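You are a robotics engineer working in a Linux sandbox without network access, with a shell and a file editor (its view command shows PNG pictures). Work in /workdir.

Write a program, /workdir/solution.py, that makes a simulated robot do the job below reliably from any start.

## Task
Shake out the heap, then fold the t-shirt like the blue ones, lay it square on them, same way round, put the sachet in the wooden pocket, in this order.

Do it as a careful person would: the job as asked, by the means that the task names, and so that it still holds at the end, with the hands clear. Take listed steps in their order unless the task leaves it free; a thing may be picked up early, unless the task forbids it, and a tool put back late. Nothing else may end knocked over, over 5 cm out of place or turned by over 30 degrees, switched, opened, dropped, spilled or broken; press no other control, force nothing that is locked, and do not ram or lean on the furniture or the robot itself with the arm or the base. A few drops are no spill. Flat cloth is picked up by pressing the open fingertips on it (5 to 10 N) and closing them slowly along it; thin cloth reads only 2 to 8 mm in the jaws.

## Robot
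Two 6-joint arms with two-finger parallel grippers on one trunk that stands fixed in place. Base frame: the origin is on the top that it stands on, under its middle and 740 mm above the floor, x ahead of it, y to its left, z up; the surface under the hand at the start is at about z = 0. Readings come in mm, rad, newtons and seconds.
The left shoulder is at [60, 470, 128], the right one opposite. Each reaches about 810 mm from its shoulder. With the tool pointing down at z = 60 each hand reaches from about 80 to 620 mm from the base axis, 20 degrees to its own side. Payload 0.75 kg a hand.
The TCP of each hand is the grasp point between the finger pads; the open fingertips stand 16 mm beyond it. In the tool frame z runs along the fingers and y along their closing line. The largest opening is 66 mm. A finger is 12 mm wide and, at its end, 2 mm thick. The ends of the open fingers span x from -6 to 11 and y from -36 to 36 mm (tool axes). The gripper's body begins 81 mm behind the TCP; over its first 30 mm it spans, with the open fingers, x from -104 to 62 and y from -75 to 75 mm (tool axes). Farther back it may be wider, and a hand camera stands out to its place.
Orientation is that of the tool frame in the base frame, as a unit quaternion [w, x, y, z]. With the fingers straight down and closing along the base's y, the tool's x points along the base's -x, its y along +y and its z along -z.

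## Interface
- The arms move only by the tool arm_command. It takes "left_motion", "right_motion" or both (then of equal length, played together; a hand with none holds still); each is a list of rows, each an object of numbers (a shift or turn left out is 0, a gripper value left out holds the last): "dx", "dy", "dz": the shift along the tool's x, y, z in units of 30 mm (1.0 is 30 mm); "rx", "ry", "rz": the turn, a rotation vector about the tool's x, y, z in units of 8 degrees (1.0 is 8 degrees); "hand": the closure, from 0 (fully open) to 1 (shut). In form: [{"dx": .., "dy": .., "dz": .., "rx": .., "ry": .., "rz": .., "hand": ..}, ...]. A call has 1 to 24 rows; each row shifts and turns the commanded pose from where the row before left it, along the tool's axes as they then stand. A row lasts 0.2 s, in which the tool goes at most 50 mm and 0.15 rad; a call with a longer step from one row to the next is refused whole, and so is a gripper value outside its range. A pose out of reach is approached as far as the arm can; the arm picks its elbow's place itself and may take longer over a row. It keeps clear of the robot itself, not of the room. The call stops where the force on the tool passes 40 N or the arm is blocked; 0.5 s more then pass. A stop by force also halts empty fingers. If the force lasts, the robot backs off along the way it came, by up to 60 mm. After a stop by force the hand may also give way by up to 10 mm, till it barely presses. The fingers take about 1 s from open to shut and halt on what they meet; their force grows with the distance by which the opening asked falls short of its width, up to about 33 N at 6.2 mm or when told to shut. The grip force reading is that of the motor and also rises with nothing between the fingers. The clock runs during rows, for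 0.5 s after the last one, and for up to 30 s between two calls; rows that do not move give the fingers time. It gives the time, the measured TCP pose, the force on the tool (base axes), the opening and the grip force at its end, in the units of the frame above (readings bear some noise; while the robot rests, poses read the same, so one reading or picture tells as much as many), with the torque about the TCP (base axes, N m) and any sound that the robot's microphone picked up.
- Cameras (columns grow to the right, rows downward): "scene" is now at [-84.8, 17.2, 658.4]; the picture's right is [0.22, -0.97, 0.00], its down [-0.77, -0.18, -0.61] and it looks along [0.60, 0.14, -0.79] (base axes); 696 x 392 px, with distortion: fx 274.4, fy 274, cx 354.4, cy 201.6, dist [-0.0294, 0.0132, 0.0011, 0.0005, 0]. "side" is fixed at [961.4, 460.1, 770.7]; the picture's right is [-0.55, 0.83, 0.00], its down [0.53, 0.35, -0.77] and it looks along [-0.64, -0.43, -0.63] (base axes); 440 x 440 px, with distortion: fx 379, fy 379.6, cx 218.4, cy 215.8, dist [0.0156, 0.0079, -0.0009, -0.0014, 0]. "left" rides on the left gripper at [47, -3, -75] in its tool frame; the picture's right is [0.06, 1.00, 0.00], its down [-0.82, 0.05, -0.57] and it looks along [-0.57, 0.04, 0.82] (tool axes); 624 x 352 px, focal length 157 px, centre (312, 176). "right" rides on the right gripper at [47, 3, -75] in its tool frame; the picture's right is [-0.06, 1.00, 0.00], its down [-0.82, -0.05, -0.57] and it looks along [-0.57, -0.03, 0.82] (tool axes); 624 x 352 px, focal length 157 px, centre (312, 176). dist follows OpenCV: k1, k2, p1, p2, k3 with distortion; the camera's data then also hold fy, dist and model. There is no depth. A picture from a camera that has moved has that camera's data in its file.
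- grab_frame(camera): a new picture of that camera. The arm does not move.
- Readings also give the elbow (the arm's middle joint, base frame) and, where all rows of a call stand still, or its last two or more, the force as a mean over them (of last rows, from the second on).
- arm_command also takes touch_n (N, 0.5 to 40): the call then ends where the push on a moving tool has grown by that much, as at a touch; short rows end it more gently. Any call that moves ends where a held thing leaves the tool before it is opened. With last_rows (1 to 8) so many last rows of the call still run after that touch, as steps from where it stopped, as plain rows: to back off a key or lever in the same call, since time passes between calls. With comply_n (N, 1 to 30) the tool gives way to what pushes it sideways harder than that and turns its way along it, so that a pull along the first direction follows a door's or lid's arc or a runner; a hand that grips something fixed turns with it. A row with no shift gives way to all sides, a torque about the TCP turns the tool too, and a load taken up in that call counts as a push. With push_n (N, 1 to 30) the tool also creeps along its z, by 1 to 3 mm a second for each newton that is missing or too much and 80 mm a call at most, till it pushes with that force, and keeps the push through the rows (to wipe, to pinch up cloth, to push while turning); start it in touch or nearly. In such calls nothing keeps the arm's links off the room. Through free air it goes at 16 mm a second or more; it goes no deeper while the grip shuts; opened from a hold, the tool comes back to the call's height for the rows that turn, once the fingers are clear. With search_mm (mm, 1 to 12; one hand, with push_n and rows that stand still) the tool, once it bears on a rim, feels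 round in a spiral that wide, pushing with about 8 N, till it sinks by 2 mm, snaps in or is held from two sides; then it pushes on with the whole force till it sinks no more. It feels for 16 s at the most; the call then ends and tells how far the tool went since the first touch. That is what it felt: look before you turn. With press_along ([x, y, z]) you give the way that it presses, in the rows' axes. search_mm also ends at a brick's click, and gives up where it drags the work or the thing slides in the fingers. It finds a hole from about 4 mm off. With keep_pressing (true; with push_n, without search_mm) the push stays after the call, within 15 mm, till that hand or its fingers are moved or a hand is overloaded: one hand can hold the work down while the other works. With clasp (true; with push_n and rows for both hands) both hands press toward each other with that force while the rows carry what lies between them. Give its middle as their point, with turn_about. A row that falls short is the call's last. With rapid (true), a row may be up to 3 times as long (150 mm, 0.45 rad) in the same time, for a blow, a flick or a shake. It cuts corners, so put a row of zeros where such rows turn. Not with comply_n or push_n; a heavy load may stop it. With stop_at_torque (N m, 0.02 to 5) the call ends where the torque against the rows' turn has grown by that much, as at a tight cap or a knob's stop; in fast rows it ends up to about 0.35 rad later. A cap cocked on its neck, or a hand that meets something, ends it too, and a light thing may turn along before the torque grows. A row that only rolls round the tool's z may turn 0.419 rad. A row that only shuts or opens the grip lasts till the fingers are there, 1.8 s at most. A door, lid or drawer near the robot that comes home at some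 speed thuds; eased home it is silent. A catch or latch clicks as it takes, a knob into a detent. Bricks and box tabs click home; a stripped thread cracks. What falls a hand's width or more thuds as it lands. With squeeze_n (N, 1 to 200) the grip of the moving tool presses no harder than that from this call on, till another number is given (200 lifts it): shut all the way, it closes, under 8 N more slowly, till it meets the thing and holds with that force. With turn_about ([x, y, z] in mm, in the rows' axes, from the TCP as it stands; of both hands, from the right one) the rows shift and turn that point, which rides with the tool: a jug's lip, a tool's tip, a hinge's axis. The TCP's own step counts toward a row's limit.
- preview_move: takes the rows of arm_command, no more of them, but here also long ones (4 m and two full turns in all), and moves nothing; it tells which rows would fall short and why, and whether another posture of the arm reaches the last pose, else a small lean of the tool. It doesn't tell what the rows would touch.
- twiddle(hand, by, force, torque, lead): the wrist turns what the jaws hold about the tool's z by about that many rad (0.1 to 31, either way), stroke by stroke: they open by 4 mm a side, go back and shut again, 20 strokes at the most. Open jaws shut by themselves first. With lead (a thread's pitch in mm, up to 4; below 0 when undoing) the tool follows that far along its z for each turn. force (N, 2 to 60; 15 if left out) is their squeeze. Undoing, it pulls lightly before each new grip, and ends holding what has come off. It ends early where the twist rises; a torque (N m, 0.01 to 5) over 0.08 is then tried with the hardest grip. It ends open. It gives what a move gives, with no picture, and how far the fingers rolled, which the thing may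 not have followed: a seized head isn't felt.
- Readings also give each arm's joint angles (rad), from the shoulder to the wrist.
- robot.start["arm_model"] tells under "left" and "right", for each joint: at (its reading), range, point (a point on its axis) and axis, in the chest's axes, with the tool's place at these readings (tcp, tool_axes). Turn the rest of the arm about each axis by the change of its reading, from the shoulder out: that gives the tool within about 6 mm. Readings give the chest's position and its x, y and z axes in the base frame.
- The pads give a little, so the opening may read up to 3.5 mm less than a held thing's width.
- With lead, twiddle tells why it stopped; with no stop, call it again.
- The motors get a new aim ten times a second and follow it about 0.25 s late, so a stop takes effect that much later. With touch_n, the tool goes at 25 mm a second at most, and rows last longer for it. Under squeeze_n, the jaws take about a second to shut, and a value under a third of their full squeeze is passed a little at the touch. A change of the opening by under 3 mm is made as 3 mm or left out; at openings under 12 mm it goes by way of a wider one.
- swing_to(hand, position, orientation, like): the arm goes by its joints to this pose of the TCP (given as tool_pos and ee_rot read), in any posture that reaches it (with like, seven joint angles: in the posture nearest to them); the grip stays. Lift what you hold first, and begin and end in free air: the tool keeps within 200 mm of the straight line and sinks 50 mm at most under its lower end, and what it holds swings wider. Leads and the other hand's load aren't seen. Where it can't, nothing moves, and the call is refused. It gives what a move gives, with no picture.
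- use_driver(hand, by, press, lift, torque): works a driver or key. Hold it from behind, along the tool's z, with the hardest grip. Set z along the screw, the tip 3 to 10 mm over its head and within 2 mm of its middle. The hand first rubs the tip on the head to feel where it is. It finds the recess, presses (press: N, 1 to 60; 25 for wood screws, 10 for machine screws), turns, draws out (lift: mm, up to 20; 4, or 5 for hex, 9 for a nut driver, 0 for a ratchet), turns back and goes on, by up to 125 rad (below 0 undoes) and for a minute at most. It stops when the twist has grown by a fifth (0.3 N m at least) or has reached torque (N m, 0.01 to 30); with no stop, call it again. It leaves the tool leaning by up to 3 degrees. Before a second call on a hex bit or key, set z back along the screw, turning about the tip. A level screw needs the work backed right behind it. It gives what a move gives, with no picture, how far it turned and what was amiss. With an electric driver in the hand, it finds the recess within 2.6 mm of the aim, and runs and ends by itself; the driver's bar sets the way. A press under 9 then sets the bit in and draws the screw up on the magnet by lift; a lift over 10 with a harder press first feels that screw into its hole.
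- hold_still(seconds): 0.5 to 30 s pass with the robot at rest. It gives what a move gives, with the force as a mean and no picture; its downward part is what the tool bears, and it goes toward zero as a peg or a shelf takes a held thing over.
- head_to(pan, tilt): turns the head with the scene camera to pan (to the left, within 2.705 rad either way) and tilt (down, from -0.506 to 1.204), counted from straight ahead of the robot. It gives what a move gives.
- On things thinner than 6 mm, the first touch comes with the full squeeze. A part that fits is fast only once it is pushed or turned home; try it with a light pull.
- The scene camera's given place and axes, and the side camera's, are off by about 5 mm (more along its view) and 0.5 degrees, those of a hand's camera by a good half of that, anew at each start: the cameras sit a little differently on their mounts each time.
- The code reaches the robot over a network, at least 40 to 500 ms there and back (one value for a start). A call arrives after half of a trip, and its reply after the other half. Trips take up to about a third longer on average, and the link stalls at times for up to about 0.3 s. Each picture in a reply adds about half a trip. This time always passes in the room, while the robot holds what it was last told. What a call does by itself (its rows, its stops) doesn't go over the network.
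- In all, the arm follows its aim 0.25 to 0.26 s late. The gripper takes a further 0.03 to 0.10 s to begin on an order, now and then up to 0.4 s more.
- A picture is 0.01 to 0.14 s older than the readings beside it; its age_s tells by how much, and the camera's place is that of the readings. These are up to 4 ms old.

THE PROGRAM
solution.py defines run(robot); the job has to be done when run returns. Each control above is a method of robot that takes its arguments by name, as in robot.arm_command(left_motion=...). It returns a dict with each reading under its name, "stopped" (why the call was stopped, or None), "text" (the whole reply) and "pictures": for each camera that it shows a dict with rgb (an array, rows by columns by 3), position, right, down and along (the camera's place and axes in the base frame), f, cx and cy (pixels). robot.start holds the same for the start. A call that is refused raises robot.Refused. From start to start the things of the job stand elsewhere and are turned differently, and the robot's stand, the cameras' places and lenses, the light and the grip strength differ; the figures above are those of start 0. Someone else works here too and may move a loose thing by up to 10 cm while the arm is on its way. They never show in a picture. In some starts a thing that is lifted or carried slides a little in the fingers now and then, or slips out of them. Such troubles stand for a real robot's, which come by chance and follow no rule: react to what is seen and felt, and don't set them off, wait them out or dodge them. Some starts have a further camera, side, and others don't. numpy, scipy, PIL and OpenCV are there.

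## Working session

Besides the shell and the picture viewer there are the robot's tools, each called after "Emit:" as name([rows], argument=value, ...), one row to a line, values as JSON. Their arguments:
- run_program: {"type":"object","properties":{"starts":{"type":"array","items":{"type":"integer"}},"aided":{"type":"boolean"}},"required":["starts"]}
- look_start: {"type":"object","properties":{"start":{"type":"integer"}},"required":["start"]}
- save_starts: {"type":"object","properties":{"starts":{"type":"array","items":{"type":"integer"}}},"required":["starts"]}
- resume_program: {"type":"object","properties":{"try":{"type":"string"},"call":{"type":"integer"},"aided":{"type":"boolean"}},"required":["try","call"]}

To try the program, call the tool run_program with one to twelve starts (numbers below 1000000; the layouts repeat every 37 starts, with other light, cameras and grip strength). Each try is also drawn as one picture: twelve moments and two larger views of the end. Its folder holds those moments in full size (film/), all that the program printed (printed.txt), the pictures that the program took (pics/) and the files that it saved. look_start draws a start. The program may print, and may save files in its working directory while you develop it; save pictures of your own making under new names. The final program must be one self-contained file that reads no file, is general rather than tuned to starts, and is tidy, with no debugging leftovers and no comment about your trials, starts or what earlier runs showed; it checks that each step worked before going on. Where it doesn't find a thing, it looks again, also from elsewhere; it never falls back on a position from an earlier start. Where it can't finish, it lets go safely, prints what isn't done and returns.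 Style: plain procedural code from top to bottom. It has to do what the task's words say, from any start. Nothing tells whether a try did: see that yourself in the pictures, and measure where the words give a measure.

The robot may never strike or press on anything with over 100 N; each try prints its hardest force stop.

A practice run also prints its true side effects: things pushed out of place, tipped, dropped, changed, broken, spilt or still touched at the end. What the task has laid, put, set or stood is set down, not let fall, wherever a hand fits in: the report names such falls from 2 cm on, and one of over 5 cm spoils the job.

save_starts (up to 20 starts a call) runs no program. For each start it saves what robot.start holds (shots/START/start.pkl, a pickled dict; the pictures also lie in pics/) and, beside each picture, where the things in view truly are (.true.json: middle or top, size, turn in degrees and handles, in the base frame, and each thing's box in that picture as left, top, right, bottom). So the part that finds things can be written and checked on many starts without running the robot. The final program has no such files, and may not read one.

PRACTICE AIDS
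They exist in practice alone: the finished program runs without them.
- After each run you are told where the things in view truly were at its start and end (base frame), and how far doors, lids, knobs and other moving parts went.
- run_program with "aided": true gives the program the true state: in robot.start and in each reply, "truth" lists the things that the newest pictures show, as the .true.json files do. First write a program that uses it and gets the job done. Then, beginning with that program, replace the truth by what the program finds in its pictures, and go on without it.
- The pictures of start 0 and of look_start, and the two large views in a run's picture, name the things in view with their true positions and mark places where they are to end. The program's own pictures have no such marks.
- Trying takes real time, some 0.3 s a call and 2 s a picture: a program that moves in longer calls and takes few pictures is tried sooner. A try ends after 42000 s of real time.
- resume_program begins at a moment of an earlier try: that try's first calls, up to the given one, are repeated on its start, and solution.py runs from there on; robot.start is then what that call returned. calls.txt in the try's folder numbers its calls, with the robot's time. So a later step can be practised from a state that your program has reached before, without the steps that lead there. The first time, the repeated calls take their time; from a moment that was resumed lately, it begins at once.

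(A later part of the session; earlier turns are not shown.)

```bash
cd /workdir; sed -n 360,700p src/c_steps.py; cat src/z_dev.py src/z_var.py src/x_exp.py
```

```text
        out = outward(frame, hand)
        targets[hand] = corner_target(spot(frame, hand, u, v), end * along(frame[2]), out, grip, -out)
    return targets


def near_tilts(frame):
    """The tilts that keep both hands, at the near corners of the shirt, clear of each other and the robot's post."""
    return np.clip(vec(2, 0) - vec(0.2, -0.2) * frame[1], 2, 16)


def hem_middle(shirt, frame):
    """The middle of the folded shirt's near end."""
    u = np.mean([ends_at(shirt, frame, v, 10)[0] for v in (-60, 60)])
    left, right = (np.mean([reach_at(half_outline(shirt, frame, hand), u + k) for k in (20, 35, 50)]) for hand in HANDS)
    return vec(u, (left - right) / 2)


def fold_shoulders(shirt, frame):
    """Pinch both shoulders, draw the shirt clear of the robot's post, and carry them over the hem."""
    hem = hem_middle(shirt, frame)
    drag = vec(np.clip(207 - place(hem, frame)[0], 0, 100), 0)
    pinched = pinch_edges(shirt, end_corners(shirt, frame, 1, SHOULDER_GRIP), 7., (16, 16), 3., 0.4)
    start = {hand: to_frame(p, frame) for hand, p in pinched.items()}
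    first, half = dict(S['aim']), (start['left'] - start['right'])[1] / 2 + 6

    def arc(angles, hem):
        ways = {hand: [] for hand in HANDS}
        for hand, tilt in zip(HANDS, near_tilts(frame)):
            p0 = place(start[hand] + drag + (8, 6 * SIDE[hand]), frame) + S['offset'][hand]
            p1 = place(hem + (-PAST_HEM, half * SIDE[hand]), frame) + usual_offset([hand])
            last = laying(hand, frame, SHOULDER_GRIP[2], tilt + 4, 22)
            for angle in angles:
                back, up = along(angle)
                R = tipped(blend(first[hand][1], last, (1 - back) / 2), frame[2] - 90 * SIDE[hand], 12 * up)
                ways[hand].append(way(hand, p0 + (p1 - p0) * (1 - back) / 2, 14 + 165 * up, R, None,
                                      35 if 0 < angle < 165 else 20))
        carry(ways)

    log('   hem', np.round(hem), 'drag', np.round(drag), start, half)  #dev
    arc((0, 25, 50, 75, 95), hem + drag)
    shirt = find_shirt(picture('scene'))
    insist(shirt is None and 'the t-shirt has left its place')
    log('   hem now', np.round(hem_middle(shirt, frame))); peek('side')  #dev
    arc((115, 135, 155, 170, 180), np.clip(hem_middle(shirt, frame), hem + drag - 40, hem + drag + 40))
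    show('landed'); peek('side')  #dev
    let_go(HANDS, 24, {hand: 22 * along(frame[2] + (180 - SHOULDER_GRIP[2]) * SIDE[hand]) for hand in HANDS})


def fold_in_half(shirt, frame):
    """Gives the folded shirt's mask and frame."""
    frame = centred(shirt, frame, 20, 385)[0]
    note('strip', np.round(frame, 1), ends_at(shirt, frame, 0, 80), [(u, *(round(reach_at(half_outline(shirt, frame, h), u)) for h in HANDS)) for u in range(20, 400, 40)])  #dev
    for _ in range(2):
        try:
            fold_shoulders(shirt, frame)
        except RuntimeError:
            mishap()  #dev
            put_back()
        shirt = look_at_shirt()
        lengths = [np.ptp(ends_at(shirt, frame, v, 10)) for v in (-55, 55)]
        note('packet', np.round(lengths), np.round(ends_at(shirt, frame, 0, 70)))  #dev
        if all(-25 < length - PILE[0] < 55 for length in lengths):
            return shirt, folded_frame(shirt, frame)[0]
        insist(min(lengths) < 350 and 'the t-shirt is folded askew')
    raise RuntimeError('the shoulders do not stay on the hem')


# Moving the board

def work_place(board, shirt):
    """A free place for the board at which both hands reach the pile."""
    off_shirt, on_table = clearance(shirt), -clearance(S['table'])
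    rim = np.array([p for k in np.linspace(-1, 1, 8) for s in (-1, 1) for p in ((k, s), (s, k))])
    rim = rim * BOARD / 2 + (BOARD_MIDDLE, 0)
    spots = np.array([(x, y) for x in range(120, 330, 10) for y in range(100, 460, 10)], float)

    def lack(distances, least):
        return np.maximum(least - distances.min(1), 0)

    best = (np.inf,)
    for turn in range(-50, 11, 5):
        edge = spots[:, None] + place(rim, vec(0, 0, turn))
        grips = spots[:, None] + place([(40, FOLD_SPAN), (40, -FOLD_SPAN), (305, -FOLD_SPAN)], vec(0, 0, turn))
        cost = 6 * (lack(sample(off_shirt, edge), 26) + lack(sample(on_table, edge), -10)
                    + lack(distance('left', edge), 135) + lack(norm(edge, axis=-1), 80))
        cost += 3 * lack(distance('left', grips[:, :1]), 235)
        cost += np.maximum(distance('right', grips[:, 1:]) - (740, 710), 0).sum(1)
        cost += 0.04 * norm(spots - board[:2], axis=1) + 0.3 * abs(turn - board[2]) + 0.4 * abs(turn + 10)
        if cost.min() < best[0]:
            best = cost.min(), vec(*spots[cost.argmin()], turn)
    log('   work place', best)  #dev
    return best[1]


def is_at(board, goal, within):
    return norm(board[:2] - goal[:2]) < within and abs(board[2] - goal[2]) < 0.4 * within


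def past_the_foot(board):
    """The board's frame, moved away from the left arm's foot if it is too close to that."""
    foot = to_frame(SHOULDER['left'], board) - (BOARD_MIDDLE, 0)
    gap = np.clip(foot, -BOARD / 2, BOARD / 2) - foot
    return vec(*place(unit(gap) * max(135 - norm(gap), 0), board), board[2])


def slide_board(board, goal, within, looked_again):
    """Take the board by the side wall of its pocket and slide it to goal."""
    wall = (-4, -61)
    p = place(wall, board) + usual_offset()
    R = leaning('left', [on_level(p, 10)], board[2])
    go({'left': [way('left', p, 150, R, closure(50), FAST), way('left', p, 52, R)]})
    seen = match_board(hand_picture('left'), board, -1)
    log('   board', np.round(board, 1), 'by hand', seen if seen is None else np.round(seen, 1))  #dev
    insist(seen is None and not looked_again and 'the board is not where it was seen')
    seen = board + on_level(usual_offset(), 0) if seen is None else seen
    off = np.clip(lag('left'), -8, 8)
    p = place(wall, seen) - 0.6 * off[:2]
    R = leaning('left', [on_level(p, 10)], seen[2])
    go({'left': [point(p, 36, R), point(p, 14 - off[2], R, None, 15)]})
    S['squeeze'] = 40
    set_fingers(['left'], 1., 5)
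    show('wall', ['left'])  #dev
    insist(not 3 < opening('left') < 13 and 'the fingers have missed the pocket')
    shift, z, target = aim('left')[:2] - place(wall, board), aim('left')[2] + 6, goal
    for _ in range(3):
        stations = [*map(past_the_foot, np.linspace(S['board'], target, 2 + int(norm(target - S['board']) / 34))[1:-1]),
                    target]
        go({'left': [way('left', place(wall, at) + shift, z, rotation((0, 0, np.radians(at[2] - board[2]))) @ R)
                     for at in stations]}, 18, 0.05)
        S['board'] = target
        found = find_board(picture('scene'), goal)
        log('   at', found, 'goal', goal)  #dev
        if found is None or is_at(found, goal, 0.6 * within):
            break
        target = target + np.clip(goal - found, (-25, -25, -12), (25, 25, 12))


def bring_board(goal, within):
    for attempt in range(5):
        board = look_at_board()
        note('board', np.round(board, 1), 'goal', np.round(goal, 1))  #dev
        if is_at(board, goal, within):
            return board
        insist(attempt == 4 and 'the board does not go to its place')
        with suppress(RuntimeError):
            slide_board(board, goal, within, attempt > 0)
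        S['squeeze'] = 200
        let_go(['left'], max(26, opening('left')))


# Laying the folded shirt on the pile

def pinch_fold(frame):
    """Pinch all layers at the last fold. Gives the shirt's frame, the hands' poses in it, and the length that hangs."""
    shirt = search('t-shirt', lambda cam: find_shirt(cam, 20))[1]
    frame, half = folded_frame(shirt, frame)
    ahead, targets = along(frame[2]), {}
    for hand in HANDS:
        u = ends_at(shirt, frame, FOLD_SPAN * SIDE[hand], 5)[1] - FOLD_BITE
        targets[hand] = spot(frame, hand, u, FOLD_SPAN), ahead, -outward(frame, hand), [(ahead, FOLD_BITE)]
    pinched = pinch_edges(shirt, targets, 8., FOLD_TILTS, 6., thick=3.4)
    log('   half', np.round(half), 'frame', np.round(frame, 1), 'grips', {h: np.round(to_frame(p, frame)) for h, p in pinched.items()}); peek('side')  #dev
    shift = np.mean([measured(hand)[0][:2] - pinched[hand] for hand in HANDS], 0)
    frame = frame + on_level(shift, 0)
    grips = {hand: (to_frame(measured(hand)[0], frame) + (0, 2 * SIDE[hand]),
                    rotation((0, 0, -np.radians(frame[2]))) @ S['aim'][hand][1]) for hand in HANDS}
    return frame, grips, 2 * half[0] - FOLD_BITE + 8


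def lead_fold(frame, level, grips, *stations):
    """Lead the held fold through stations: how far ahead of and above its place on a shirt at frame, and the pace."""
    turn = rotation((0, 0, np.radians(frame[2])))
    carry({hand: [way(hand, place(grip + (u, 0), frame), level + z, turn @ R, None, pace) for u, z, pace in stations]
           for hand, (grip, R) in grips.items()})
    log('   lag', {h: np.round(lag(h)) for h in HANDS}, 'w', [opening(h) for h in HANDS], 'T', round((force('right') - force('left'))[1] / 2, 1))  #dev


def lay_on_pile(pile, frame):
    """Lift the folded shirt by its fold, set its collar on the pile's near end and draw it out over the pile."""
    goal = pile + on_level(usual_offset(), 0)
    frame, grips, long = pinch_fold(frame)
    slope = [(-long - 5, long - 12, 20), (45 - long, long - 45, 28), (105 - long, long - 95, 28), (-45, 55, 28)]
    lead_fold(frame, 0, grips, (-4, 35, 20), (-25, 90, 28), (-65, 150, 30), (-110, long, 30),
              (-125, PILE_TOP + long + 25, 30))
    peek('side')  #dev
    for tries_left in (2, 1, 0):
        log('   hang pile', np.round(pile, 1), 'goal', np.round(goal, 1))  #dev
        lead_fold(goal, PILE_TOP, grips, (-long - 22, long + 22, 30))
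        peek('side')  #dev
        lead_fold(goal, PILE_TOP, grips, *slope, (-12, 30, 20), (0, 18, 12))
        off = off_pile(picture('scene'), pile)
        show('set'); log('   off', np.round(off)); peek('side')  #dev
        goal = vec(*place(-off, goal), goal[2])
        if not tries_left or (off[0] < 7 and abs(off[1]) < 9):
            break
        lead_fold(vec(*place(off, goal), goal[2]), PILE_TOP, grips, *slope[:0:-1], (-long, long + 22, 28))
    lead_fold(goal, PILE_TOP, grips, (0, 14, 10))
    peek('scene')  #dev
    let_go(HANDS, 28, dict.fromkeys(HANDS, 18 * along(pile[2])))


def lies_square(pile):
    """Whether the shirt's four edges are those of the pile."""
    shirt = search('t-shirt', lambda cam: find_shirt(cam, PILE_TOP + 14))[1]
    sides = [side_line(half_outline(shirt, pile, hand), -60, 85) @ (1, u) for hand in HANDS for u in (-60, 85)]
    off = np.r_[np.abs(ends_at(shirt, pile, 0, 70)) - PILE[0] / 2, np.array(sides) - PILE[1] / 2]
    note('on pile: near far left left right right', np.round(off))  #dev
    peek('side')  #dev
    return np.abs(off).max() < 25


def fold_onto_pile():
    """Gives whether the shirt has come to lie square on the pile."""
    shirt, frame = shake_out()
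    shirt = fold_in_sides(shirt, frame)
    shirt, frame = fold_in_half(shirt, frame)
    S['home'] = look_at_board()
    board = bring_board(work_place(S['home'], shirt), 22)
    pile = search('pile', lambda cam: find_pile(cam, board))[1]
    lay_on_pile(pile, frame)
    return lies_square(pile)


def return_board():
    if S['home'] is not None:
        bring_board(S['home'], 14)
        S['home'] = None


# The sachet

def take_sachet(hand, sachet, level):
    """Grip the sachet across its width. Gives how high the fingertips are over what it lies on."""
    head = max(sachet[2] + vec(-180, 0, 180), key=lambda a: along(a) @ along(0.6 * bearing(hand, sachet)))
    p = sachet[:2] + 22 * along(head)
    R = leaning(hand, [on_level(p, 0), on_level(p, 60)], head)
    go({hand: [way(hand, p, 150, R, 0., FAST), way(hand, p, level + 62, R)]})
    seen = find_sachet(hand_picture(hand), around(sachet, 140))
    log('   sachet', np.round(sachet), 'by hand', seen if seen is None else np.round(seen))  #dev
    insist(seen is None and 'the sachet is not where it was seen')
    R = leaning(hand, [on_level(seen, 0), on_level(seen, 60)], head + (seen[2] - head + 90) % 180 - 90)
    go({hand: [point(seen, level + 34, R)]})
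    off = np.clip(lag(hand), -9, 9)
    go({hand: [point(seen[:2] - off[:2], level + 7 - off[2], R)]}, 16)
    S['squeeze'] = 9
    set_fingers([hand], 1., 2)
    show('sachet', [hand])  #dev
    insist(not 15 < opening(hand) < 50 and 'the fingers have missed the sachet')
    return measured(hand)[0][2] - level


def set_down(hand, p, R, z):
    """Lower the held sachet till the fingertips are at z, and let go."""
    carry({hand: [way(hand, p, z + 12, R)]}, 14)
    play(route({hand: [way(hand, p, z - lag(hand)[2] - 2, R)]}, 7))
    show('set down', [hand])  #dev
    set_fingers([hand], closure(opening(hand) + 12), 3)
    go({hand: [raised(hand, aim(hand)[2] + 35, 20), raised(hand, 160, FAST), parked(hand)]})


def hand_across(height):
    """Carry the sachet low over the table to where the left hand reaches it."""
    z, middle = aim('right')[2] + 16, vec(265, 15)
    carry({'right': [raised('right', z, 15), way('right', middle, z, facing(0))]}, 36)
    set_down('right', middle, facing(0), height)


def put_in_pocket(board, height):
    """Carry the sachet in from the side, just over the rim, and lower it where the hand's camera sees the pocket."""
    R, z = leaning('left', [on_level(board, 10)], board[2] - 90), height + 41

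    def beside(v, level, pace=None):
        return way('left', place((-5, v), board), level, R, None, pace)

    carry({'left': [raised('left', z - 20, 15), beside(-230, z - 8), beside(-165, z)]}, 36)
    high = z - np.clip(lag('left')[2], -12, 0)
    carry({'left': [beside(-140, high, 15), beside(40, high)]}, 36)
    seen = match_board(hand_picture('left'), board, 1)
    log('   pocket', np.round(board, 1), 'by hand', seen if seen is None else np.round(seen, 1))  #dev
    seen = board + on_level(usual_offset(), 0) if seen is None else seen
    R = leaning('left', [on_level(seen, 10)], seen[2] - 90)
    carry({'left': [way('left', seen, z - 4, R)]}, 20)
    set_down('left', seen[:2] - np.clip(lag('left')[:2], -8, 8), R, POCKET_FLOOR + height)


def stow_sachet():
    for moves_left in range(7, -1, -1):
        board = look_at_board()
        sachet = search('sachet', lambda cam: find_sachet(cam, grown(S['table'], 10)))[1]
        u, v = to_frame(sachet, board)
        note('sachet', np.round(sachet), 'in pocket frame', round(u), round(v))  #dev
        if abs(u) < 34 and abs(v) < 70:
            return
        insist(not moves_left and 'the sachet does not get into the pocket')
        hand = 'left' if distance('left', sachet) < 570 else 'right'
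        height = 0
        try:
            height = take_sachet(hand, sachet, BOARD_TOP if -45 < u < 60 and abs(v) < BOARD[1] / 2 else 0)
            if hand == 'left':
                put_in_pocket(board, height)
            else:
                hand_across(height)
        except RuntimeError:
            mishap()  #dev
            if holds(hand):
                play(route({hand: [way(hand, aim(hand), height + 2, S['aim'][hand][1])]}, 7))
            let_go([hand], FULL_OPENING)


# The job

def run(robot):
    S.update(robot=robot, reading=robot.start, view=None, board=None, home=None, squeeze=200, pinched={},
             told=dict.fromkeys(HANDS, 200), closed=dict.fromkeys(HANDS, 0.),
             offset={hand: vec(0, 0) for hand in HANDS}, offsets={hand: [] for hand in HANDS})
    S['aim'] = {hand: measured(hand) for hand in HANDS}
    todo = ['fold the t-shirt and lay it on the pile', 'put the sachet in the pocket']
    try:
        park(HANDS)
        S['table'] = search('table', find_table)[1]
        look_at_board()
        for tries_left in (1, 0):
            try:
                if not fold_onto_pile():
                    print('Not done: the t-shirt is on the pile, but its edges are not square with it.')
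                break
            except RuntimeError as trouble:
                mishap()  #dev
                put_down()
                return_board()
                insist(not tries_left and trouble)
        todo[0] = 'slide the board back to its place'
        return_board()
        del todo[0]
        stow_sachet()
    except (RuntimeError, robot.Refused) as trouble:
        mishap()  #dev
        S['aim'] = {hand: measured(hand) for hand in HANDS}
        put_down()
        print(f'Not done: {"; ".join(todo)}. Reason: {trouble}.')


# ---- development harness
import traceback
def log(*a):
    with open('log.txt','a') as f: print(*a,file=f)
def truth(name):
    for t in S.get('truth') or []:
        if t['name']==name: return t
def note(*a):
    t=truth('yellow t-shirt'); log('==',S['reading']['time_s'],*a)
    if t: log('      truth',{k:v for k,v in t.items() if k not in('name','box')})
    if a[0] in('board','sachet') or 'pile' in a[0]: log('      ',[{k:v for k,v in t.items() if k in('centre','top','yaw','tilt')} for t in S.get('truth') or [] if t['name'] in('wooden pocket','folded blue t-shirt','sachet')])
def show(tag,hands=HANDS):
    r=S['reading']; s=f"[{tag}] t={r['time_s']}"
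    for h in hands: s+=f"\n    {h[0]} tip={np.round(measured(h)[0],1)} err={np.round(lag(h),1)} F={r[h+'_force']} w={r[h+'_gripper_width']} g={r[h+'_grip_force']}"
    log(s)
def mishap(): log('   MISHAP',traceback.format_exc().strip().splitlines()[-1]); show('mishap')
def picture(camera):
    r=S['robot'].grab_frame(camera=camera)
    if camera=='scene' and 'truth' in r: S['truth']=r['truth']
    return r['pictures'][camera]
def peek(*cams):
    for c in cams:
        try: picture(c)
        except Exception: pass
    t=truth('yellow t-shirt')
    if 'scene' in cams and t: log('      truth',{k:v for k,v in t.items() if k not in('name','box')})
import contextlib
@contextlib.contextmanager
def suppress(e):
    try: yield
    except e: mishap()
class TimeUp(Exception): pass
_play=play
def play(paths):
    if S['reading']['time_s']>S.get('cap',CAP): raise TimeUp
    return _play(paths)
_run=run
def run(robot):
    S['truth']=robot.start.get('truth'); t=truth('linen board')
    if t:
        L=min(LAY,key=lambda s:np.hypot(LAY[s][0]-t['centre'][0],LAY[s][1]-t['centre'][1])); globals().update(VAR.get(L,{})); log('layout',L,VAR.get(L))
    try: _run(robot); log('end',S['reading']['time_s'])
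    except Exception: log(traceback.format_exc())
LAY={0: [430.0, 389.0], 1: [390.0, 378.0], 2: [362.0, 382.0], 3: [398.0, 306.0], 4: [390.0, 335.0], 5: [521.0, 327.0], 6: [340.0, 332.0], 7: [446.0, 345.0], 8: [475.0, 417.0], 9: [381.0, 461.0], 10: [445.0, 367.0], 11: [350.0, 351.0], 12: [352.0, 303.0], 13: [479.0, 438.0], 14: [393.0, 304.0], 15: [398.0, 337.0], 16: [359.0, 315.0], 17: [386.0, 348.0], 18: [506.0, 386.0], 19: [415.0, 345.0], 20: [465.0, 420.0], 21: [333.0, 342.0], 22: [432.0, 388.0], 23: [361.0, 385.0], 24: [339.0, 331.0], 25: [391.0, 446.0], 26: [469.0, 281.0], 27: [503.0, 453.0], 28: [487.0, 424.0], 29: [444.0, 427.0], 30: [627.0, 325.0], 31: [400.0, 372.0], 32: [416.0, 384.0], 33: [345.0, 322.0], 34: [356.0, 302.0], 35: [359.0, 483.0], 36: [378.0, 336.0]}
CAP=280; VAR={}


# ---- experiment
def _run(robot):
    S.update(robot=robot, reading=robot.start, view=(0,1.0), home=None, squeeze=200, pinched={}, told=dict.fromkeys(HANDS, 200), closed={'left':closure(26),'right':closure(24)},
             offset={'left':vec(-2,-14),'right':vec(-2,-10)}, offsets={'left':[vec(0,-13)],'right':[vec(0.5,-10.5)]}, board=vec(188.8,226,-8.4))
    S['aim'] = {hand: parked(hand)[:2] for hand in HANDS}
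    S['table'] = (GRID[...,0]<680)&(np.abs(GRID[...,1])<600)
    globals().update(X)
    pile = find_pile(picture('scene'), S['board'])
    lay_on_pile(pile, vec(125.5,-48.7,2.7))
    lies_square(pile)
X=dict(FOLD_SPAN=48.)
```

```bash
cd /workdir; ls runs | tail -14; cat runs/025_start104/log.txt | tail -90
```

```text
023_start3
024_start3
025_start100
025_start101
025_start102
025_start103
025_start104
025_start105
025_start106
025_start107
025_start108
025_start109
025_start110
025_start111
       []
   board [319.4 378.  -34.2] by hand [319.4 379.5 -32.7]
[wall] t=187.0
    l tip=[284.9 330.1  12.4] err=[ 6.5 -1.5  3.8] F=[0.9, -0.7, 5.4] w=5.7 g=29.2
   at [550.46881626 435.81896061 -56.15615979] goal [553.94723684 434.94787787 -55.70061484]
== 194.8 board [550.1 436.8 -56.2] goal [553.9 434.9 -55.7]
       []
== 194.8 shake out None hem 11.1 area 47580.0 print True
   place [135.  45.] room 26
   lag {'left': array([ 5. , -0.3,  6.7]), 'right': array([10.7, -2.6, 11.2])} F {'left': np.float64(2.7), 'right': np.float64(0.8)}
[down] t=202.1
    l tip=[344.6 169.5  10.4] err=[ 8.6 -1.9 12.4] F=[-0.4, 1.8, 9.7] w=35.6 g=0.1
    r tip=[166.5  -4.6  14. ] err=[14.8  4.3 18.3] F=[1.7, 0.8, 4.3] w=36.4 g=0.3
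[down] t=203.0
    r tip=[166.8  -1.3  13.4] err=[15.1  7.5 24.7] F=[0.0, -2.1, 10.5] w=36.3 g=0.1
[pinch] t=206.2
    l tip=[341.9 166.6   9.1] err=[ 8.6 -1.9 11.1] F=[0.5, 2.2, 8.9] w=2.1 g=29.0
    r tip=[ 1.674e+02 -1.000e-01  1.150e+01] err=[13.   5.8 22.8] F=[-0.3, -7.5, 10.2] w=2.2 g=20.8
   STOPPED 218.3 None ["left hand out of reach, approached as far as the arm can: row 1 (row 1: the arm can't take that pose from this posture; short by 0.0 mm and 0.052 rad)"]
== 221.1 shake out spread hem 6.5 area 81516.0 print False
   place [95. 45.] room 5
   match left [2. 4.] miss 0.011
   edge left 3.0
   edge left 8.0
   match right [-2. 12.] miss 0.033
   edge right None
   edge right -13.0
   lag {'left': array([-10.9,  13. , -16.8]), 'right': array([-0. , -4.2, -2.3])} F {'left': np.float64(1.2), 'right': np.float64(2.3)}
[down] t=227.5
    l tip=[396.8 171.7   2.8] err=[-11.7  14.3  -4.5] F=[-18.7, 14.3, 19.4] w=28.1 g=0.4
    r tip=[ 305.6 -111.1    5.2] err=[ 1.6 -2.9  1.1] F=[0.7, 0.2, 7.7] w=27.9 g=0.0
[pinch] t=229.7
    l tip=[401.1 159.2   3.3] err=[-0.  13.3 -4. ] F=[-1.6, 5.0, 12.0] w=0.6 g=28.7
    r tip=[307.1 -99.9   5. ] err=[ 3.9 -5.2  3.7] F=[-2.4, -8.2, 14.5] w=3.4 g=11.7
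   hem span 133 of 151
   MISHAP RuntimeError: a hand lost what it held
[mishap] t=234.5
    l tip=[460.5 189.6 515.6] err=[ -1.5  11.7 -19.4] F=[-5.6, 0.0, -6.4] w=0.1 g=27.9
    r tip=[458.2 -87.7 520.8] err=[  0.2   0.2 -14.2] F=[-6.9, -3.6, -6.6] w=3.4 g=11.9
== 247.4 shake out spread hem 9.2 area 34108.0 print False
   place [95. 45.] room 5
   match left [12.  4.] miss 0.047
   edge left -9.0
   edge left None
   match right [-6. 10.] miss 0.03
   edge right 2.0
   edge right 10.0
   lag {'left': array([ -7.6,  15.6, -12.5]), 'right': array([ 0.2, -5.9, -3. ])} F {'left': np.float64(7.0), 'right': np.float64(1.5)}
[down] t=254.1
    l tip=[541.5 -85.3   6.8] err=[-4.6 11.2 -0.6] F=[-5.9, 6.1, 9.6] w=28.3 g=0.5
    r tip=[ 191.1 -112.4    6.8] err=[ 0.8 -5.8  1.2] F=[-2.7, -9.7, 14.5] w=28.6 g=0.4
[pinch] t=256.2
    l tip=[536.3 -90.3   6.9] err=[ 8.5 14.5  1.3] F=[11.7, -6.3, 9.5] w=2.0 g=28.6
    r tip=[ 197.9 -109.7    8.4] err=[-4.6 -0.5  3.5] F=[-4.4, -1.5, 14.0] w=2.9 g=29.2
   hem span 166 of 175
   tension -1.2
== 278.9 shake out hem hem 7.6 area 119232.0 print False
   place [135.  45.] room 26
Traceback (most recent call last):
  File "solution.py", line 1481, in run
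    try: _run(robot); log('end',S['reading']['time_s'])
         ~~~~^^^^^^^
  File "solution.py", line 1421, in run
    if not fold_onto_pile():
           ~~~~~~~~~~~~~~^^
  File "solution.py", line 1311, in fold_onto_pile
    shirt, frame = shake_out()
                   ~~~~~~~~~^^
  File "solution.py", line 1009, in shake_out
    spread_heap(cam, shirt, ends)
    ~~~~~~~~~~~^^^^^^^^^^^^^^^^^^
  File "solution.py", line 918, in spread_heap
    pinch_heap(ends, {'left': 0, 'right': 1})
    ~~~~~~~~~~^^^^^^^^^^^^^^^^^^^^^^^^^^^^^^^
  File "solution.py", line 898, in pinch_heap
    press_and_shut(grips, 3.)
    ~~~~~~~~~~~~~~^^^^^^^^^^^
  File "solution.py", line 776, in press_and_shut
    go({hand: [point(grip['middle'], level[hand] + 18, grip['R'], closure(grip['span']))]
    ~~^^^^^^^^^^^^^^^^^^^^^^^^^^^^^^^^^^^^^^^^^^^^^^^^^^^^^^^^^^^^^^^^^^^^^^^^^^^^^^^^^^^
  File "solution.py", line 289, in go
    insist(play(route(ways, pace, spin)))
           ~~~~^^^^^^^^^^^^^^^^^^^^^^^^^
  File "solution.py", line 1474, in play
    if S['reading']['time_s']>S.get('cap',CAP): raise TimeUp
                                                ^^^^^^^^^^^^
<run_path>.TimeUp
```

```bash
cd /workdir; for s in 105 106 111 100 101; do echo ==== $s; grep -n -A14 "pocket \[" runs/025_start$s/log.txt | head -24; done
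```

```text
==== 105
142:   pocket [283.7 389.5  -3.7] by hand [280.7 383.5  -3.7]
143-   STOPPED 204.5 stopped in row 3 (left hand): the force on the tool passed its limit at 50 N (the readings are from after the stop); the commanded pose is now the measured one []
144-[set down] t=204.5
145-    l tip=[292.7 376.9  24.8] err=[0. 0. 0.] F=[0.2, -0.7, 5.8] w=41.9 g=8.0
146-== 208.2 sachet [305. 395.  87.] in pocket frame 14 9
147-       []
148-end 208.2
==== 106
148:   pocket [2.861e+02 3.755e+02 1.000e-01] by hand None
149-   STOPPED 203.5 stopped in row 3 (left hand): the force on the tool passed its limit at 48 N (the readings are from after the stop); the commanded pose is now the measured one []
150-[set down] t=203.5
151-    l tip=[298.9 380.4  20.8] err=[0. 0. 0.] F=[-1.6, 0.2, 4.5] w=41.5 g=8.1
152-   not found sachet (0, 1.0)
153-   not found sachet (0.4, 0.9)
154-== 211.3 sachet [303. 371.  85.] in pocket frame 13 -5
155-       []
156-end 211.3
==== 111
152:   pocket [291.9 414.9 -13.5] by hand None
153-   STOPPED 222.6 stopped in row 3 (left hand): the force on the tool passed its limit at 48 N (the readings are from after the stop); the commanded pose is now the measured one []
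154-[set down] t=222.6
155-    l tip=[312.1 413.2  17.4] err=[0. 0. 0.] F=[-2.4, 0.6, 3.1] w=41.1 g=8.8
156-== 226.7 sachet [309. 420.  72.] in pocket frame 11 8
157-       []
158-end 226.7
==== 100
142:   pocket [340.7 299.7 -12.5] by hand None
143-[set down] t=266.4
144-    l tip=[342.8 306.3  25.5] err=[ 3.4 -1.9  7.7] F=[0.2, 0.4, 9.4] w=41.6 g=8.1
145-== 271.9 sachet [350. 309.  74.] in pocket frame 8 11
146-       []
147-end 271.9
==== 101
145:   pocket [372.1 411.6  13.7] by hand None
146-[set down] t=216.5
147-    l tip=[379.6 409.6  22. ] err=[ 2.6 -2.1  8.8] F=[-1.0, 1.2, 9.2] w=41.5 g=8.4
148-== 221.5 sachet [391. 406. 117.] in pocket frame 15 -9
149-       []
150-end 221.5
```

```bash
cd /workdir; head -75 runs/025_start104/log.txt; cat runs/025_start104/printed.txt
```

```text
== 3.5 shake out None hem 13.0 area 32508.0 print False
   place [135.  45.] room 26
   lag {'left': array([ 0.9, -0.4,  5.2]), 'right': array([3.1, 0.4, 9.8])} F {'left': np.float64(3.1), 'right': np.float64(2.0)}
[down] t=12.8
    l tip=[395.8 263.6   6.3] err=[ 2.  -1.6  6.6] F=[0.6, 0.9, 3.8] w=36.0 g=0.0
    r tip=[367.7  56.7  11.3] err=[ 5.6  4.4 18.4] F=[1.2, 2.4, 9.8] w=35.8 g=0.1
[down] t=13.7
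    l tip=[398.3 261.8   5.5] err=[ 4.5 -3.4 11. ] F=[-3.1, 3.1, 12.7] w=35.8 g=0.1
[pinch] t=16.8
    l tip=[397.6 259.3   5.5] err=[ 4.3 -1.9 11. ] F=[-4.3, 4.8, 11.2] w=2.8 g=29.1
    r tip=[364.5  59.9  10.2] err=[ 1.9  3.7 17.3] F=[-5.7, -7.4, 8.0] w=3.1 g=29.0
   frame [ 444.1   63.  -176. ] width 323 cover 0.765
== 31.5 shake out spread hem 1.4 area 106512.0 print False
   place [95. 45.] room 5
   match left [0. 2.] miss 0.005
   edge left 2.0
   edge left 2.0
   match right [-2.  8.] miss 0.007
   edge right 5.0
   edge right -1.0
   lag {'left': array([-0.5, -4.2,  6.1]), 'right': array([ 2.9,  0.8, 10.6])} F {'left': np.float64(1.6), 'right': np.float64(1.6)}
[down] t=38.0
    l tip=[427.5 218.6   3.5] err=[ 1.2 -4.7  8. ] F=[-1.3, -0.8, 6.0] w=27.9 g=0.0
    r tip=[439.4 -80.2   7.1] err=[ 4.6  3.2 15.3] F=[1.8, 0.3, 10.6] w=27.7 g=0.2
[down] t=39.0
    l tip=[427.7 218.6   3.2] err=[ 1.4 -4.8 12.3] F=[-8.0, 3.6, 21.2] w=27.9 g=0.2
[pinch] t=41.1
    l tip=[428.2 210.6   4.1] err=[ 5.5  0.3 12.4] F=[-2.8, 5.1, 9.3] w=2.2 g=28.8
    r tip=[436.3 -70.3   7.2] err=[ 7.1 -1.3 16.1] F=[-3.7, -7.7, 9.3] w=2.1 g=29.2
   hem span 143 of 154
   tension -2.7
   frame [104.3  29.5   3.4] width 313 cover 1.0
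== 57.9 shake out hem hem 2.0 area 143692.0 print False
== 57.9 sides waist {'left': array([ 55., 155.]), 'right': array([ 55., 155.])}
   match left [4. 2.] miss 0.017
   edge left -1.0
   match right [ 0. 10.] miss 0.025
   edge right 0.0
   lag {'left': array([ 2. , -2.5,  5.7]), 'right': array([4.9, 3.2, 9.6])} F {'left': np.float64(2.1), 'right': np.float64(2.4)}
[down] t=64.3
    l tip=[154.4 186.7   0.6] err=[ 2.8 -2.4  5.1] F=[1.6, 0.1, 2.7] w=24.2 g=0.1
    r tip=[ 168.2 -109.3    4. ] err=[ 5.2  4.1 11.8] F=[0.5, 0.4, 13.0] w=23.5 g=0.1
[down] t=65.3
    l tip=[154.7 186.4   0.2] err=[ 3.  -2.7  8. ] F=[-0.3, 3.4, 17.5] w=24.8 g=1.7
[pinch] t=67.4
    l tip=[155.4 176.3   0.5] err=[ 3.2 -2.4  9.2] F=[-1.4, 7.9, 15.0] w=2.2 g=29.3
    r tip=[ 167.4 -100.9    4.2] err=[ 5.1  1.1 12.9] F=[-1.9, -8.4, 14.6] w=2.1 g=28.8
   fold left [ 55. 138.] [ 55. 138.] 44
   fold right [ 55. 139.] [ 55. 139.] 43
== 85.9 sides waist {'left': array([55., 96.]), 'right': array([55., 96.])}
== 85.9 sides cuff {'left': array([325., 157.]), 'right': array([263., 231.])}
   match left [-2.  0.] miss 0.007
   edge left 0.0
   match right [ 2. 10.] miss 0.026
   edge right 1.0
   lag {'left': array([ 1.8, -0.7,  3.2]), 'right': array([3.3, 1.7, 9.3])} F {'left': np.float64(1.6), 'right': np.float64(2.1)}
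[down] t=92.4
    l tip=[416.7 202.6   3.4] err=[ 2.3 -0.7  7.6] F=[1.1, -0.4, 3.0] w=27.4 g=0.2
    r tip=[ 382.9 -171.5    3.9] err=[ 5.1  3.4 12.7] F=[0.6, 0.0, 10.5] w=26.7 g=0.1
[down] t=93.3
    l tip=[418.4 201.2   2. ] err=[ 3.9 -2.1 13.6] F=[-0.1, 0.9, 13.9] w=27.2 g=0.1
[pinch] t=95.5
    l tip=[421.1 190.3   2.5] err=[ 5.8  0.3 15. ] F=[-4.5, 7.3, 15.0] w=2.0 g=28.8
    r tip=[ 382.  -162.8    4. ] err=[ 5.  -1.1 13.7] F=[-4.0, -6.5, 10.5] w=2.5 g=29.4
   fold left [325. 139.] [325. 139.] 31
   fold right [263. 214.] [289. 215.] -45
== 111.7 sides cuff {'left': array([284., 115.]), 'right': array([237.,  77.])}
== 111.7 strip [104.1  31.6   7. ] (np.float64(-5.28720540030225), np.float64(435.6942384673995)) [(20, 90, 99), (60, 92, 99), (100, 97, 99), (140, 101, 95), (180, 102, 93), (220, 101, 94), (260, 96, 93), (300, 95, 93), (340, 92, 95), (380, 87, 95)]
   corner left 423 86
   corner right 420 94
   match left [ 0. -2.] miss 0.02
   edge left -1.0
   edge left 1.0
   match right [ 6. 16.] miss 0.021
   edge right 3.0
```

```bash
cd /workdir; for s in 100 101 103 105 106 107 108 110 111; do echo ==== $s; grep -A3 -E "^\[sachet\]|pocket \[|set down" runs/025_start$s/log.txt | grep -E "tip|pocket \[|STOPPED" | cut -c1-150; done; tail -25 runs/025_start105/calls.txt | cut -c1-250
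```

```text
==== 100
    r tip=[ 478.4 -463.4   16.4] err=[1.2 1.6 1.6] F=[-0.2, -0.4, 4.6] w=41.4 g=7.7
    r tip=[269.7  17.1  19.9] err=[4.7 2.1 6.7] F=[1.5, 1.6, 4.8] w=41.6 g=7.9
    l tip=[270.1  14.   17.3] err=[2.9 1.  5.6] F=[-0.4, 3.5, 2.5] w=41.4 g=8.0
   pocket [340.7 299.7 -12.5] by hand None
    l tip=[342.8 306.3  25.5] err=[ 3.4 -1.9  7.7] F=[0.2, 0.4, 9.4] w=41.6 g=8.1
==== 101
    r tip=[ 570.8 -316.8    0.7] err=[-1.6  0.2  0.8] F=[0.6, -0.4, 4.4] w=41.5 g=7.2
    r tip=[266.8  16.1   3. ] err=[1.8 1.1 9.4] F=[1.0, 1.1, 1.2] w=41.5 g=6.8
    l tip=[265.5  10.2  12.6] err=[ 1.6 -0.9  4.1] F=[-0.8, 3.1, 4.1] w=41.5 g=8.3
   pocket [372.1 411.6  13.7] by hand None
    l tip=[379.6 409.6  22. ] err=[ 2.6 -2.1  8.8] F=[-1.0, 1.2, 9.2] w=41.5 g=8.4
==== 103
    r tip=[ 475.3 -341.4   16.2] err=[-1.6  1.9  1.2] F=[-1.6, -1.2, 2.8] w=41.4 g=7.6
    r tip=[266.9  15.8  16.8] err=[1.9 0.8 9. ] F=[-0.2, 0.4, 3.5] w=41.4 g=7.9
    l tip=[258.8  20.5  15.5] err=[ 2.7 -1.   1.1] F=[1.4, -1.7, 3.5] w=41.4 g=8.2
   pocket [315.5 426.7  -3. ] by hand None
    l tip=[311.  428.4  22.6] err=[ 4.4 -1.8  5.7] F=[-1.4, 0.3, 6.3] w=41.4 g=8.5
==== 105
    r tip=[ 421.1 -402.9   14.2] err=[0.  0.3 1.1] F=[0.9, -1.2, 5.0] w=41.4 g=7.6
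    r tip=[266.7  16.6  17.5] err=[1.7 1.6 7.5] F=[1.0, 1.8, 1.3] w=41.4 g=8.1
    l tip=[280.1  16.2   6.7] err=[ 0.4 -0.3  4.2] F=[-0.9, 3.6, 1.9] w=41.9 g=7.1
   pocket [283.7 389.5  -3.7] by hand [280.7 383.5  -3.7]
   STOPPED 204.5 stopped in row 3 (left hand): the force on the tool passed its limit at 50 N (the readings are from after the stop); the commanded po
    l tip=[292.7 376.9  24.8] err=[0. 0. 0.] F=[0.2, -0.7, 5.8] w=41.9 g=8.0
==== 106
    r tip=[ 426.9 -389.4    6.4] err=[1.7 1.2 5.2] F=[1.8, -0.6, 4.8] w=41.5 g=7.8
    r tip=[269.3  14.5   9.9] err=[ 4.3 -0.5  9.7] F=[0.1, 0.8, 1.7] w=41.5 g=7.3
    l tip=[284.1  12.7   8. ] err=[ 1.5  0.7 -3.2] F=[1.0, -1.9, 0.9] w=41.8 g=7.8
   pocket [2.861e+02 3.755e+02 1.000e-01] by hand None
   STOPPED 203.5 stopped in row 3 (left hand): the force on the tool passed its limit at 48 N (the readings are from after the stop); the commanded po
    l tip=[298.9 380.4  20.8] err=[0. 0. 0.] F=[-1.6, 0.2, 4.5] w=41.5 g=8.1
==== 107
    r tip=[ 359.8 -473.7    4.8] err=[0.1 1.  1.2] F=[1.4, 0.3, 2.1] w=0.0 g=0.0
    r tip=[ 292.7 -519.4    5.9] err=[2.3 2.2 2.9] F=[-0.1, 0.6, 4.8] w=41.6 g=7.8
    r tip=[268.7  13.4   5.8] err=[ 3.7 -1.6  5.2] F=[-0.1, -1.1, 1.0] w=41.6 g=7.2
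    l tip=[261.9  15.9   3. ] err=[ 1.3 -3.2  5. ] F=[-0.2, 2.6, 3.9] w=41.6 g=7.3
   pocket [216.1 347.3 -10. ] by hand [214.6 336.8 -11.5]
    l tip=[219.5 331.3   9.5] err=[ 3.3 -5.   5.9] F=[-0.8, 2.1, 11.3] w=41.6 g=7.0
==== 108
    r tip=[ 408.4 -436.9    6.3] err=[1.4 3.  2.3] F=[0.0, 0.5, 3.8] w=41.5 g=7.4
    r tip=[268.4  16.7  10.2] err=[3.4 1.7 7. ] F=[1.1, 2.3, 0.8] w=41.5 g=7.7
    l tip=[268.6  16.1   8.5] err=[ 2.3 -3.6  6.3] F=[1.4, -1.5, 8.0] w=41.5 g=7.8
   pocket [230.7 341.8 -15.4] by hand [227.7 334.3 -13.9]
    l tip=[231.6 329.9  15.8] err=[ 3.4 -3.   8.1] F=[-2.0, 3.3, 10.1] w=41.8 g=7.7
==== 110
    r tip=[ 400.1 -460.9    3.7] err=[-1.1  1.7  0.4] F=[1.5, 0.9, 4.4] w=41.6 g=8.2
    r tip=[267.4  19.1   7.8] err=[ 2.4  4.1 11.5] F=[-0.2, -0.4, 6.8] w=41.6 g=7.9
    l tip=[267.9  20.    7.1] err=[ 1.1 -1.2  6.5] F=[-1.3, 2.8, 4.6] w=41.6 g=7.9
   pocket [253.  358.6 -13.8] by hand None
    l tip=[259.4 356.5  15.5] err=[ 1.8 -3.6  8.7] F=[-8.8, 5.2, 27.1] w=41.4 g=6.9
==== 111
    r tip=[ 521.7 -329.3    9.2] err=[-0.1  3.6  1.6] F=[-3.1, -1.2, 3.8] w=41.8 g=7.4
    r tip=[268.2  15.9  15.5] err=[ 3.2  0.9 10.8] F=[-0.2, -1.9, 7.7] w=41.5 g=7.1
    l tip=[269.   21.5   1.3] err=[ 1.3 -0.9  1.4] F=[-2.1, 4.8, 2.2] w=41.5 g=7.8
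   pocket [291.9 414.9 -13.5] by hand None
   STOPPED 222.6 stopped in row 3 (left hand): the force on the tool passed its limit at 48 N (the readings are from after the stop); the commanded po
    l tip=[312.1 413.2  17.4] err=[0. 0. 0.] F=[-2.4, 0.6, 3.1] w=41.1 g=8.8
118 173.6 s arm_command
119 174.6 s arm_command
120 177.3 s arm_command
121 180.9 s arm_command
122 181.6 s arm_command
123 182.8 s arm_command
124 184.1 s arm_command
125 186.9 s arm_command
126 186.9 s grab_frame
127 187.2 s grab_frame
128 189.8 s arm_command
129 189.8 s grab_frame
130 190.9 s arm_command
131 191.8 s arm_command
132 194.4 s arm_command
133 198.1 s arm_command
134 200.1 s arm_command
135 200.1 s grab_frame
136 201.8 s arm_command
137 202.7 s arm_command
138 204.5 s arm_command
139 205.9 s arm_command
140 208.2 s arm_command
141 208.3 s grab_frame
142 208.6 s grab_frame
```

```bash
cd /workdir; ls runs/025_start104; grep -h "STOPPED" runs/02[0-5]_*/log.txt | cut -c1-260 | head -40
```

```text
calls.txt
film
film.png
log.txt
pics
printed.txt
solution.py
   STOPPED 77.1 stopped in row 2 (right hand): the force on the tool passed its limit at 49 N (the readings are from after the stop); the commanded pose is now the measured one []
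   STOPPED 183.6 stopped in row 1 (right hand): the force on the tool passed its limit at 44 N (the readings are from after the stop); the commanded pose is now the measured one []
   STOPPED 182.3 stopped in row 2 (right hand): the force on the tool passed its limit at 45 N (the readings are from after the stop); the commanded pose is now the measured one []
   STOPPED 89.9 stopped in row 2 (right hand): the force on the tool passed its limit at 51 N (the readings are from after the stop); the commanded pose is now the measured one []
   STOPPED 164.3 None ['left hand out of reach, approached as far as the arm can: row 5 (row 5: joint 6 at its end (1 is at the shoulder); short by 20.0 mm and 0.122 rad)']
   STOPPED 267.5 None ['left hand out of reach, approached as far as the arm can: row 2 (row 2: joint 2 at its end (1 is at the shoulder); short by 3.0 mm and 0.087 rad)']
   STOPPED 108.5 stopped in row 6 (left hand): the held thing left the tool; the commanded pose is now the measured one []
   STOPPED 156.8 None ['left hand out of reach, approached as far as the arm can: row 5 (row 5: joint 6 at its end (1 is at the shoulder); short by 3.0 mm and 0.017 rad)']
   STOPPED 202.6 None ["left hand out of reach, approached as far as the arm can: row 1 (row 1: the arm can't take that pose from this posture; short by 0.0 mm and 0.07 rad)", "right hand out of reach, approached as far as the arm can: row 1 (row 1: the arm ca
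   STOPPED 227.3 None ["left hand out of reach, approached as far as the arm can: row 1 (row 1: the arm can't take that pose from this posture; short by 0.0 mm and 0.052 rad)"]
   STOPPED 235.5 None ['left hand out of reach, approached as far as the arm can: row 3 (row 3: joint 2 at its end (1 is at the shoulder); short by 4.0 mm and 0.122 rad)']
   STOPPED 244.2 None ['left hand out of reach, approached as far as the arm can: row 2 (row 2: joint 2 at its end (1 is at the shoulder); short by 2.0 mm and 0.07 rad)']
   STOPPED 253.6 None ['left hand out of reach, approached as far as the arm can: row 2 (row 2: joint 2 at its end (1 is at the shoulder); short by 1.0 mm and 0.07 rad)']
   STOPPED 262.9 None ['left hand out of reach, approached as far as the arm can: row 2 (row 2: joint 2 at its end (1 is at the shoulder); short by 2.0 mm and 0.07 rad)']
   STOPPED 271.8 None ['left hand out of reach, approached as far as the arm can: row 2 (row 2: joint 2 at its end (1 is at the shoulder); short by 2.0 mm and 0.07 rad)']
   STOPPED 9.5 None ['left hand out of reach, approached as far as the arm can: row 6 (row 6: joint 2 at its end (1 is at the shoulder); short by 13.0 mm and 0.0 rad)']
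   STOPPED 45.9 stopped in row 8 (left hand): the held thing left the tool; the commanded pose is now the measured one []
   STOPPED 199.5 None ['right hand out of reach, approached as far as the arm can: row 2 (row 2: joint 2 at its end (1 is at the shoulder); short by 9.0 mm and 0.0 rad)']
   STOPPED 200.4 None ['right hand out of reach, approached as far as the arm can: row 1 (row 1: joint 2 at its end (1 is at the shoulder); short by 10.0 mm and 0.0 rad)']
   STOPPED 164.4 stopped in row 4 (left hand): the force on the tool passed its limit at 40 N (the readings are from after the stop) (hand on the other arm); the commanded pose is now the measured one []
   STOPPED 174.6 stopped in row 5 (left hand): the force on the tool passed its limit at 40 N (the readings are from after the stop) (hand on the other arm); the commanded pose is now the measured one []
   STOPPED 218.3 None ["left hand out of reach, approached as far as the arm can: row 1 (row 1: the arm can't take that pose from this posture; short by 0.0 mm and 0.052 rad)"]
   STOPPED 204.5 stopped in row 3 (left hand): the force on the tool passed its limit at 50 N (the readings are from after the stop); the commanded pose is now the measured one []
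   STOPPED 203.5 stopped in row 3 (left hand): the force on the tool passed its limit at 48 N (the readings are from after the stop); the commanded pose is now the measured one []
   STOPPED 41.8 stopped in row 4 (right hand): the held thing left the tool; the commanded pose is now the measured one []
   STOPPED 143.1 stopped in row 4 (right hand): the force on the tool passed its limit at 52 N (the readings are from after the stop); the commanded pose is now the measured one []
   STOPPED 222.6 stopped in row 3 (left hand): the force on the tool passed its limit at 48 N (the readings are from after the stop); the commanded pose is now the measured one []
```

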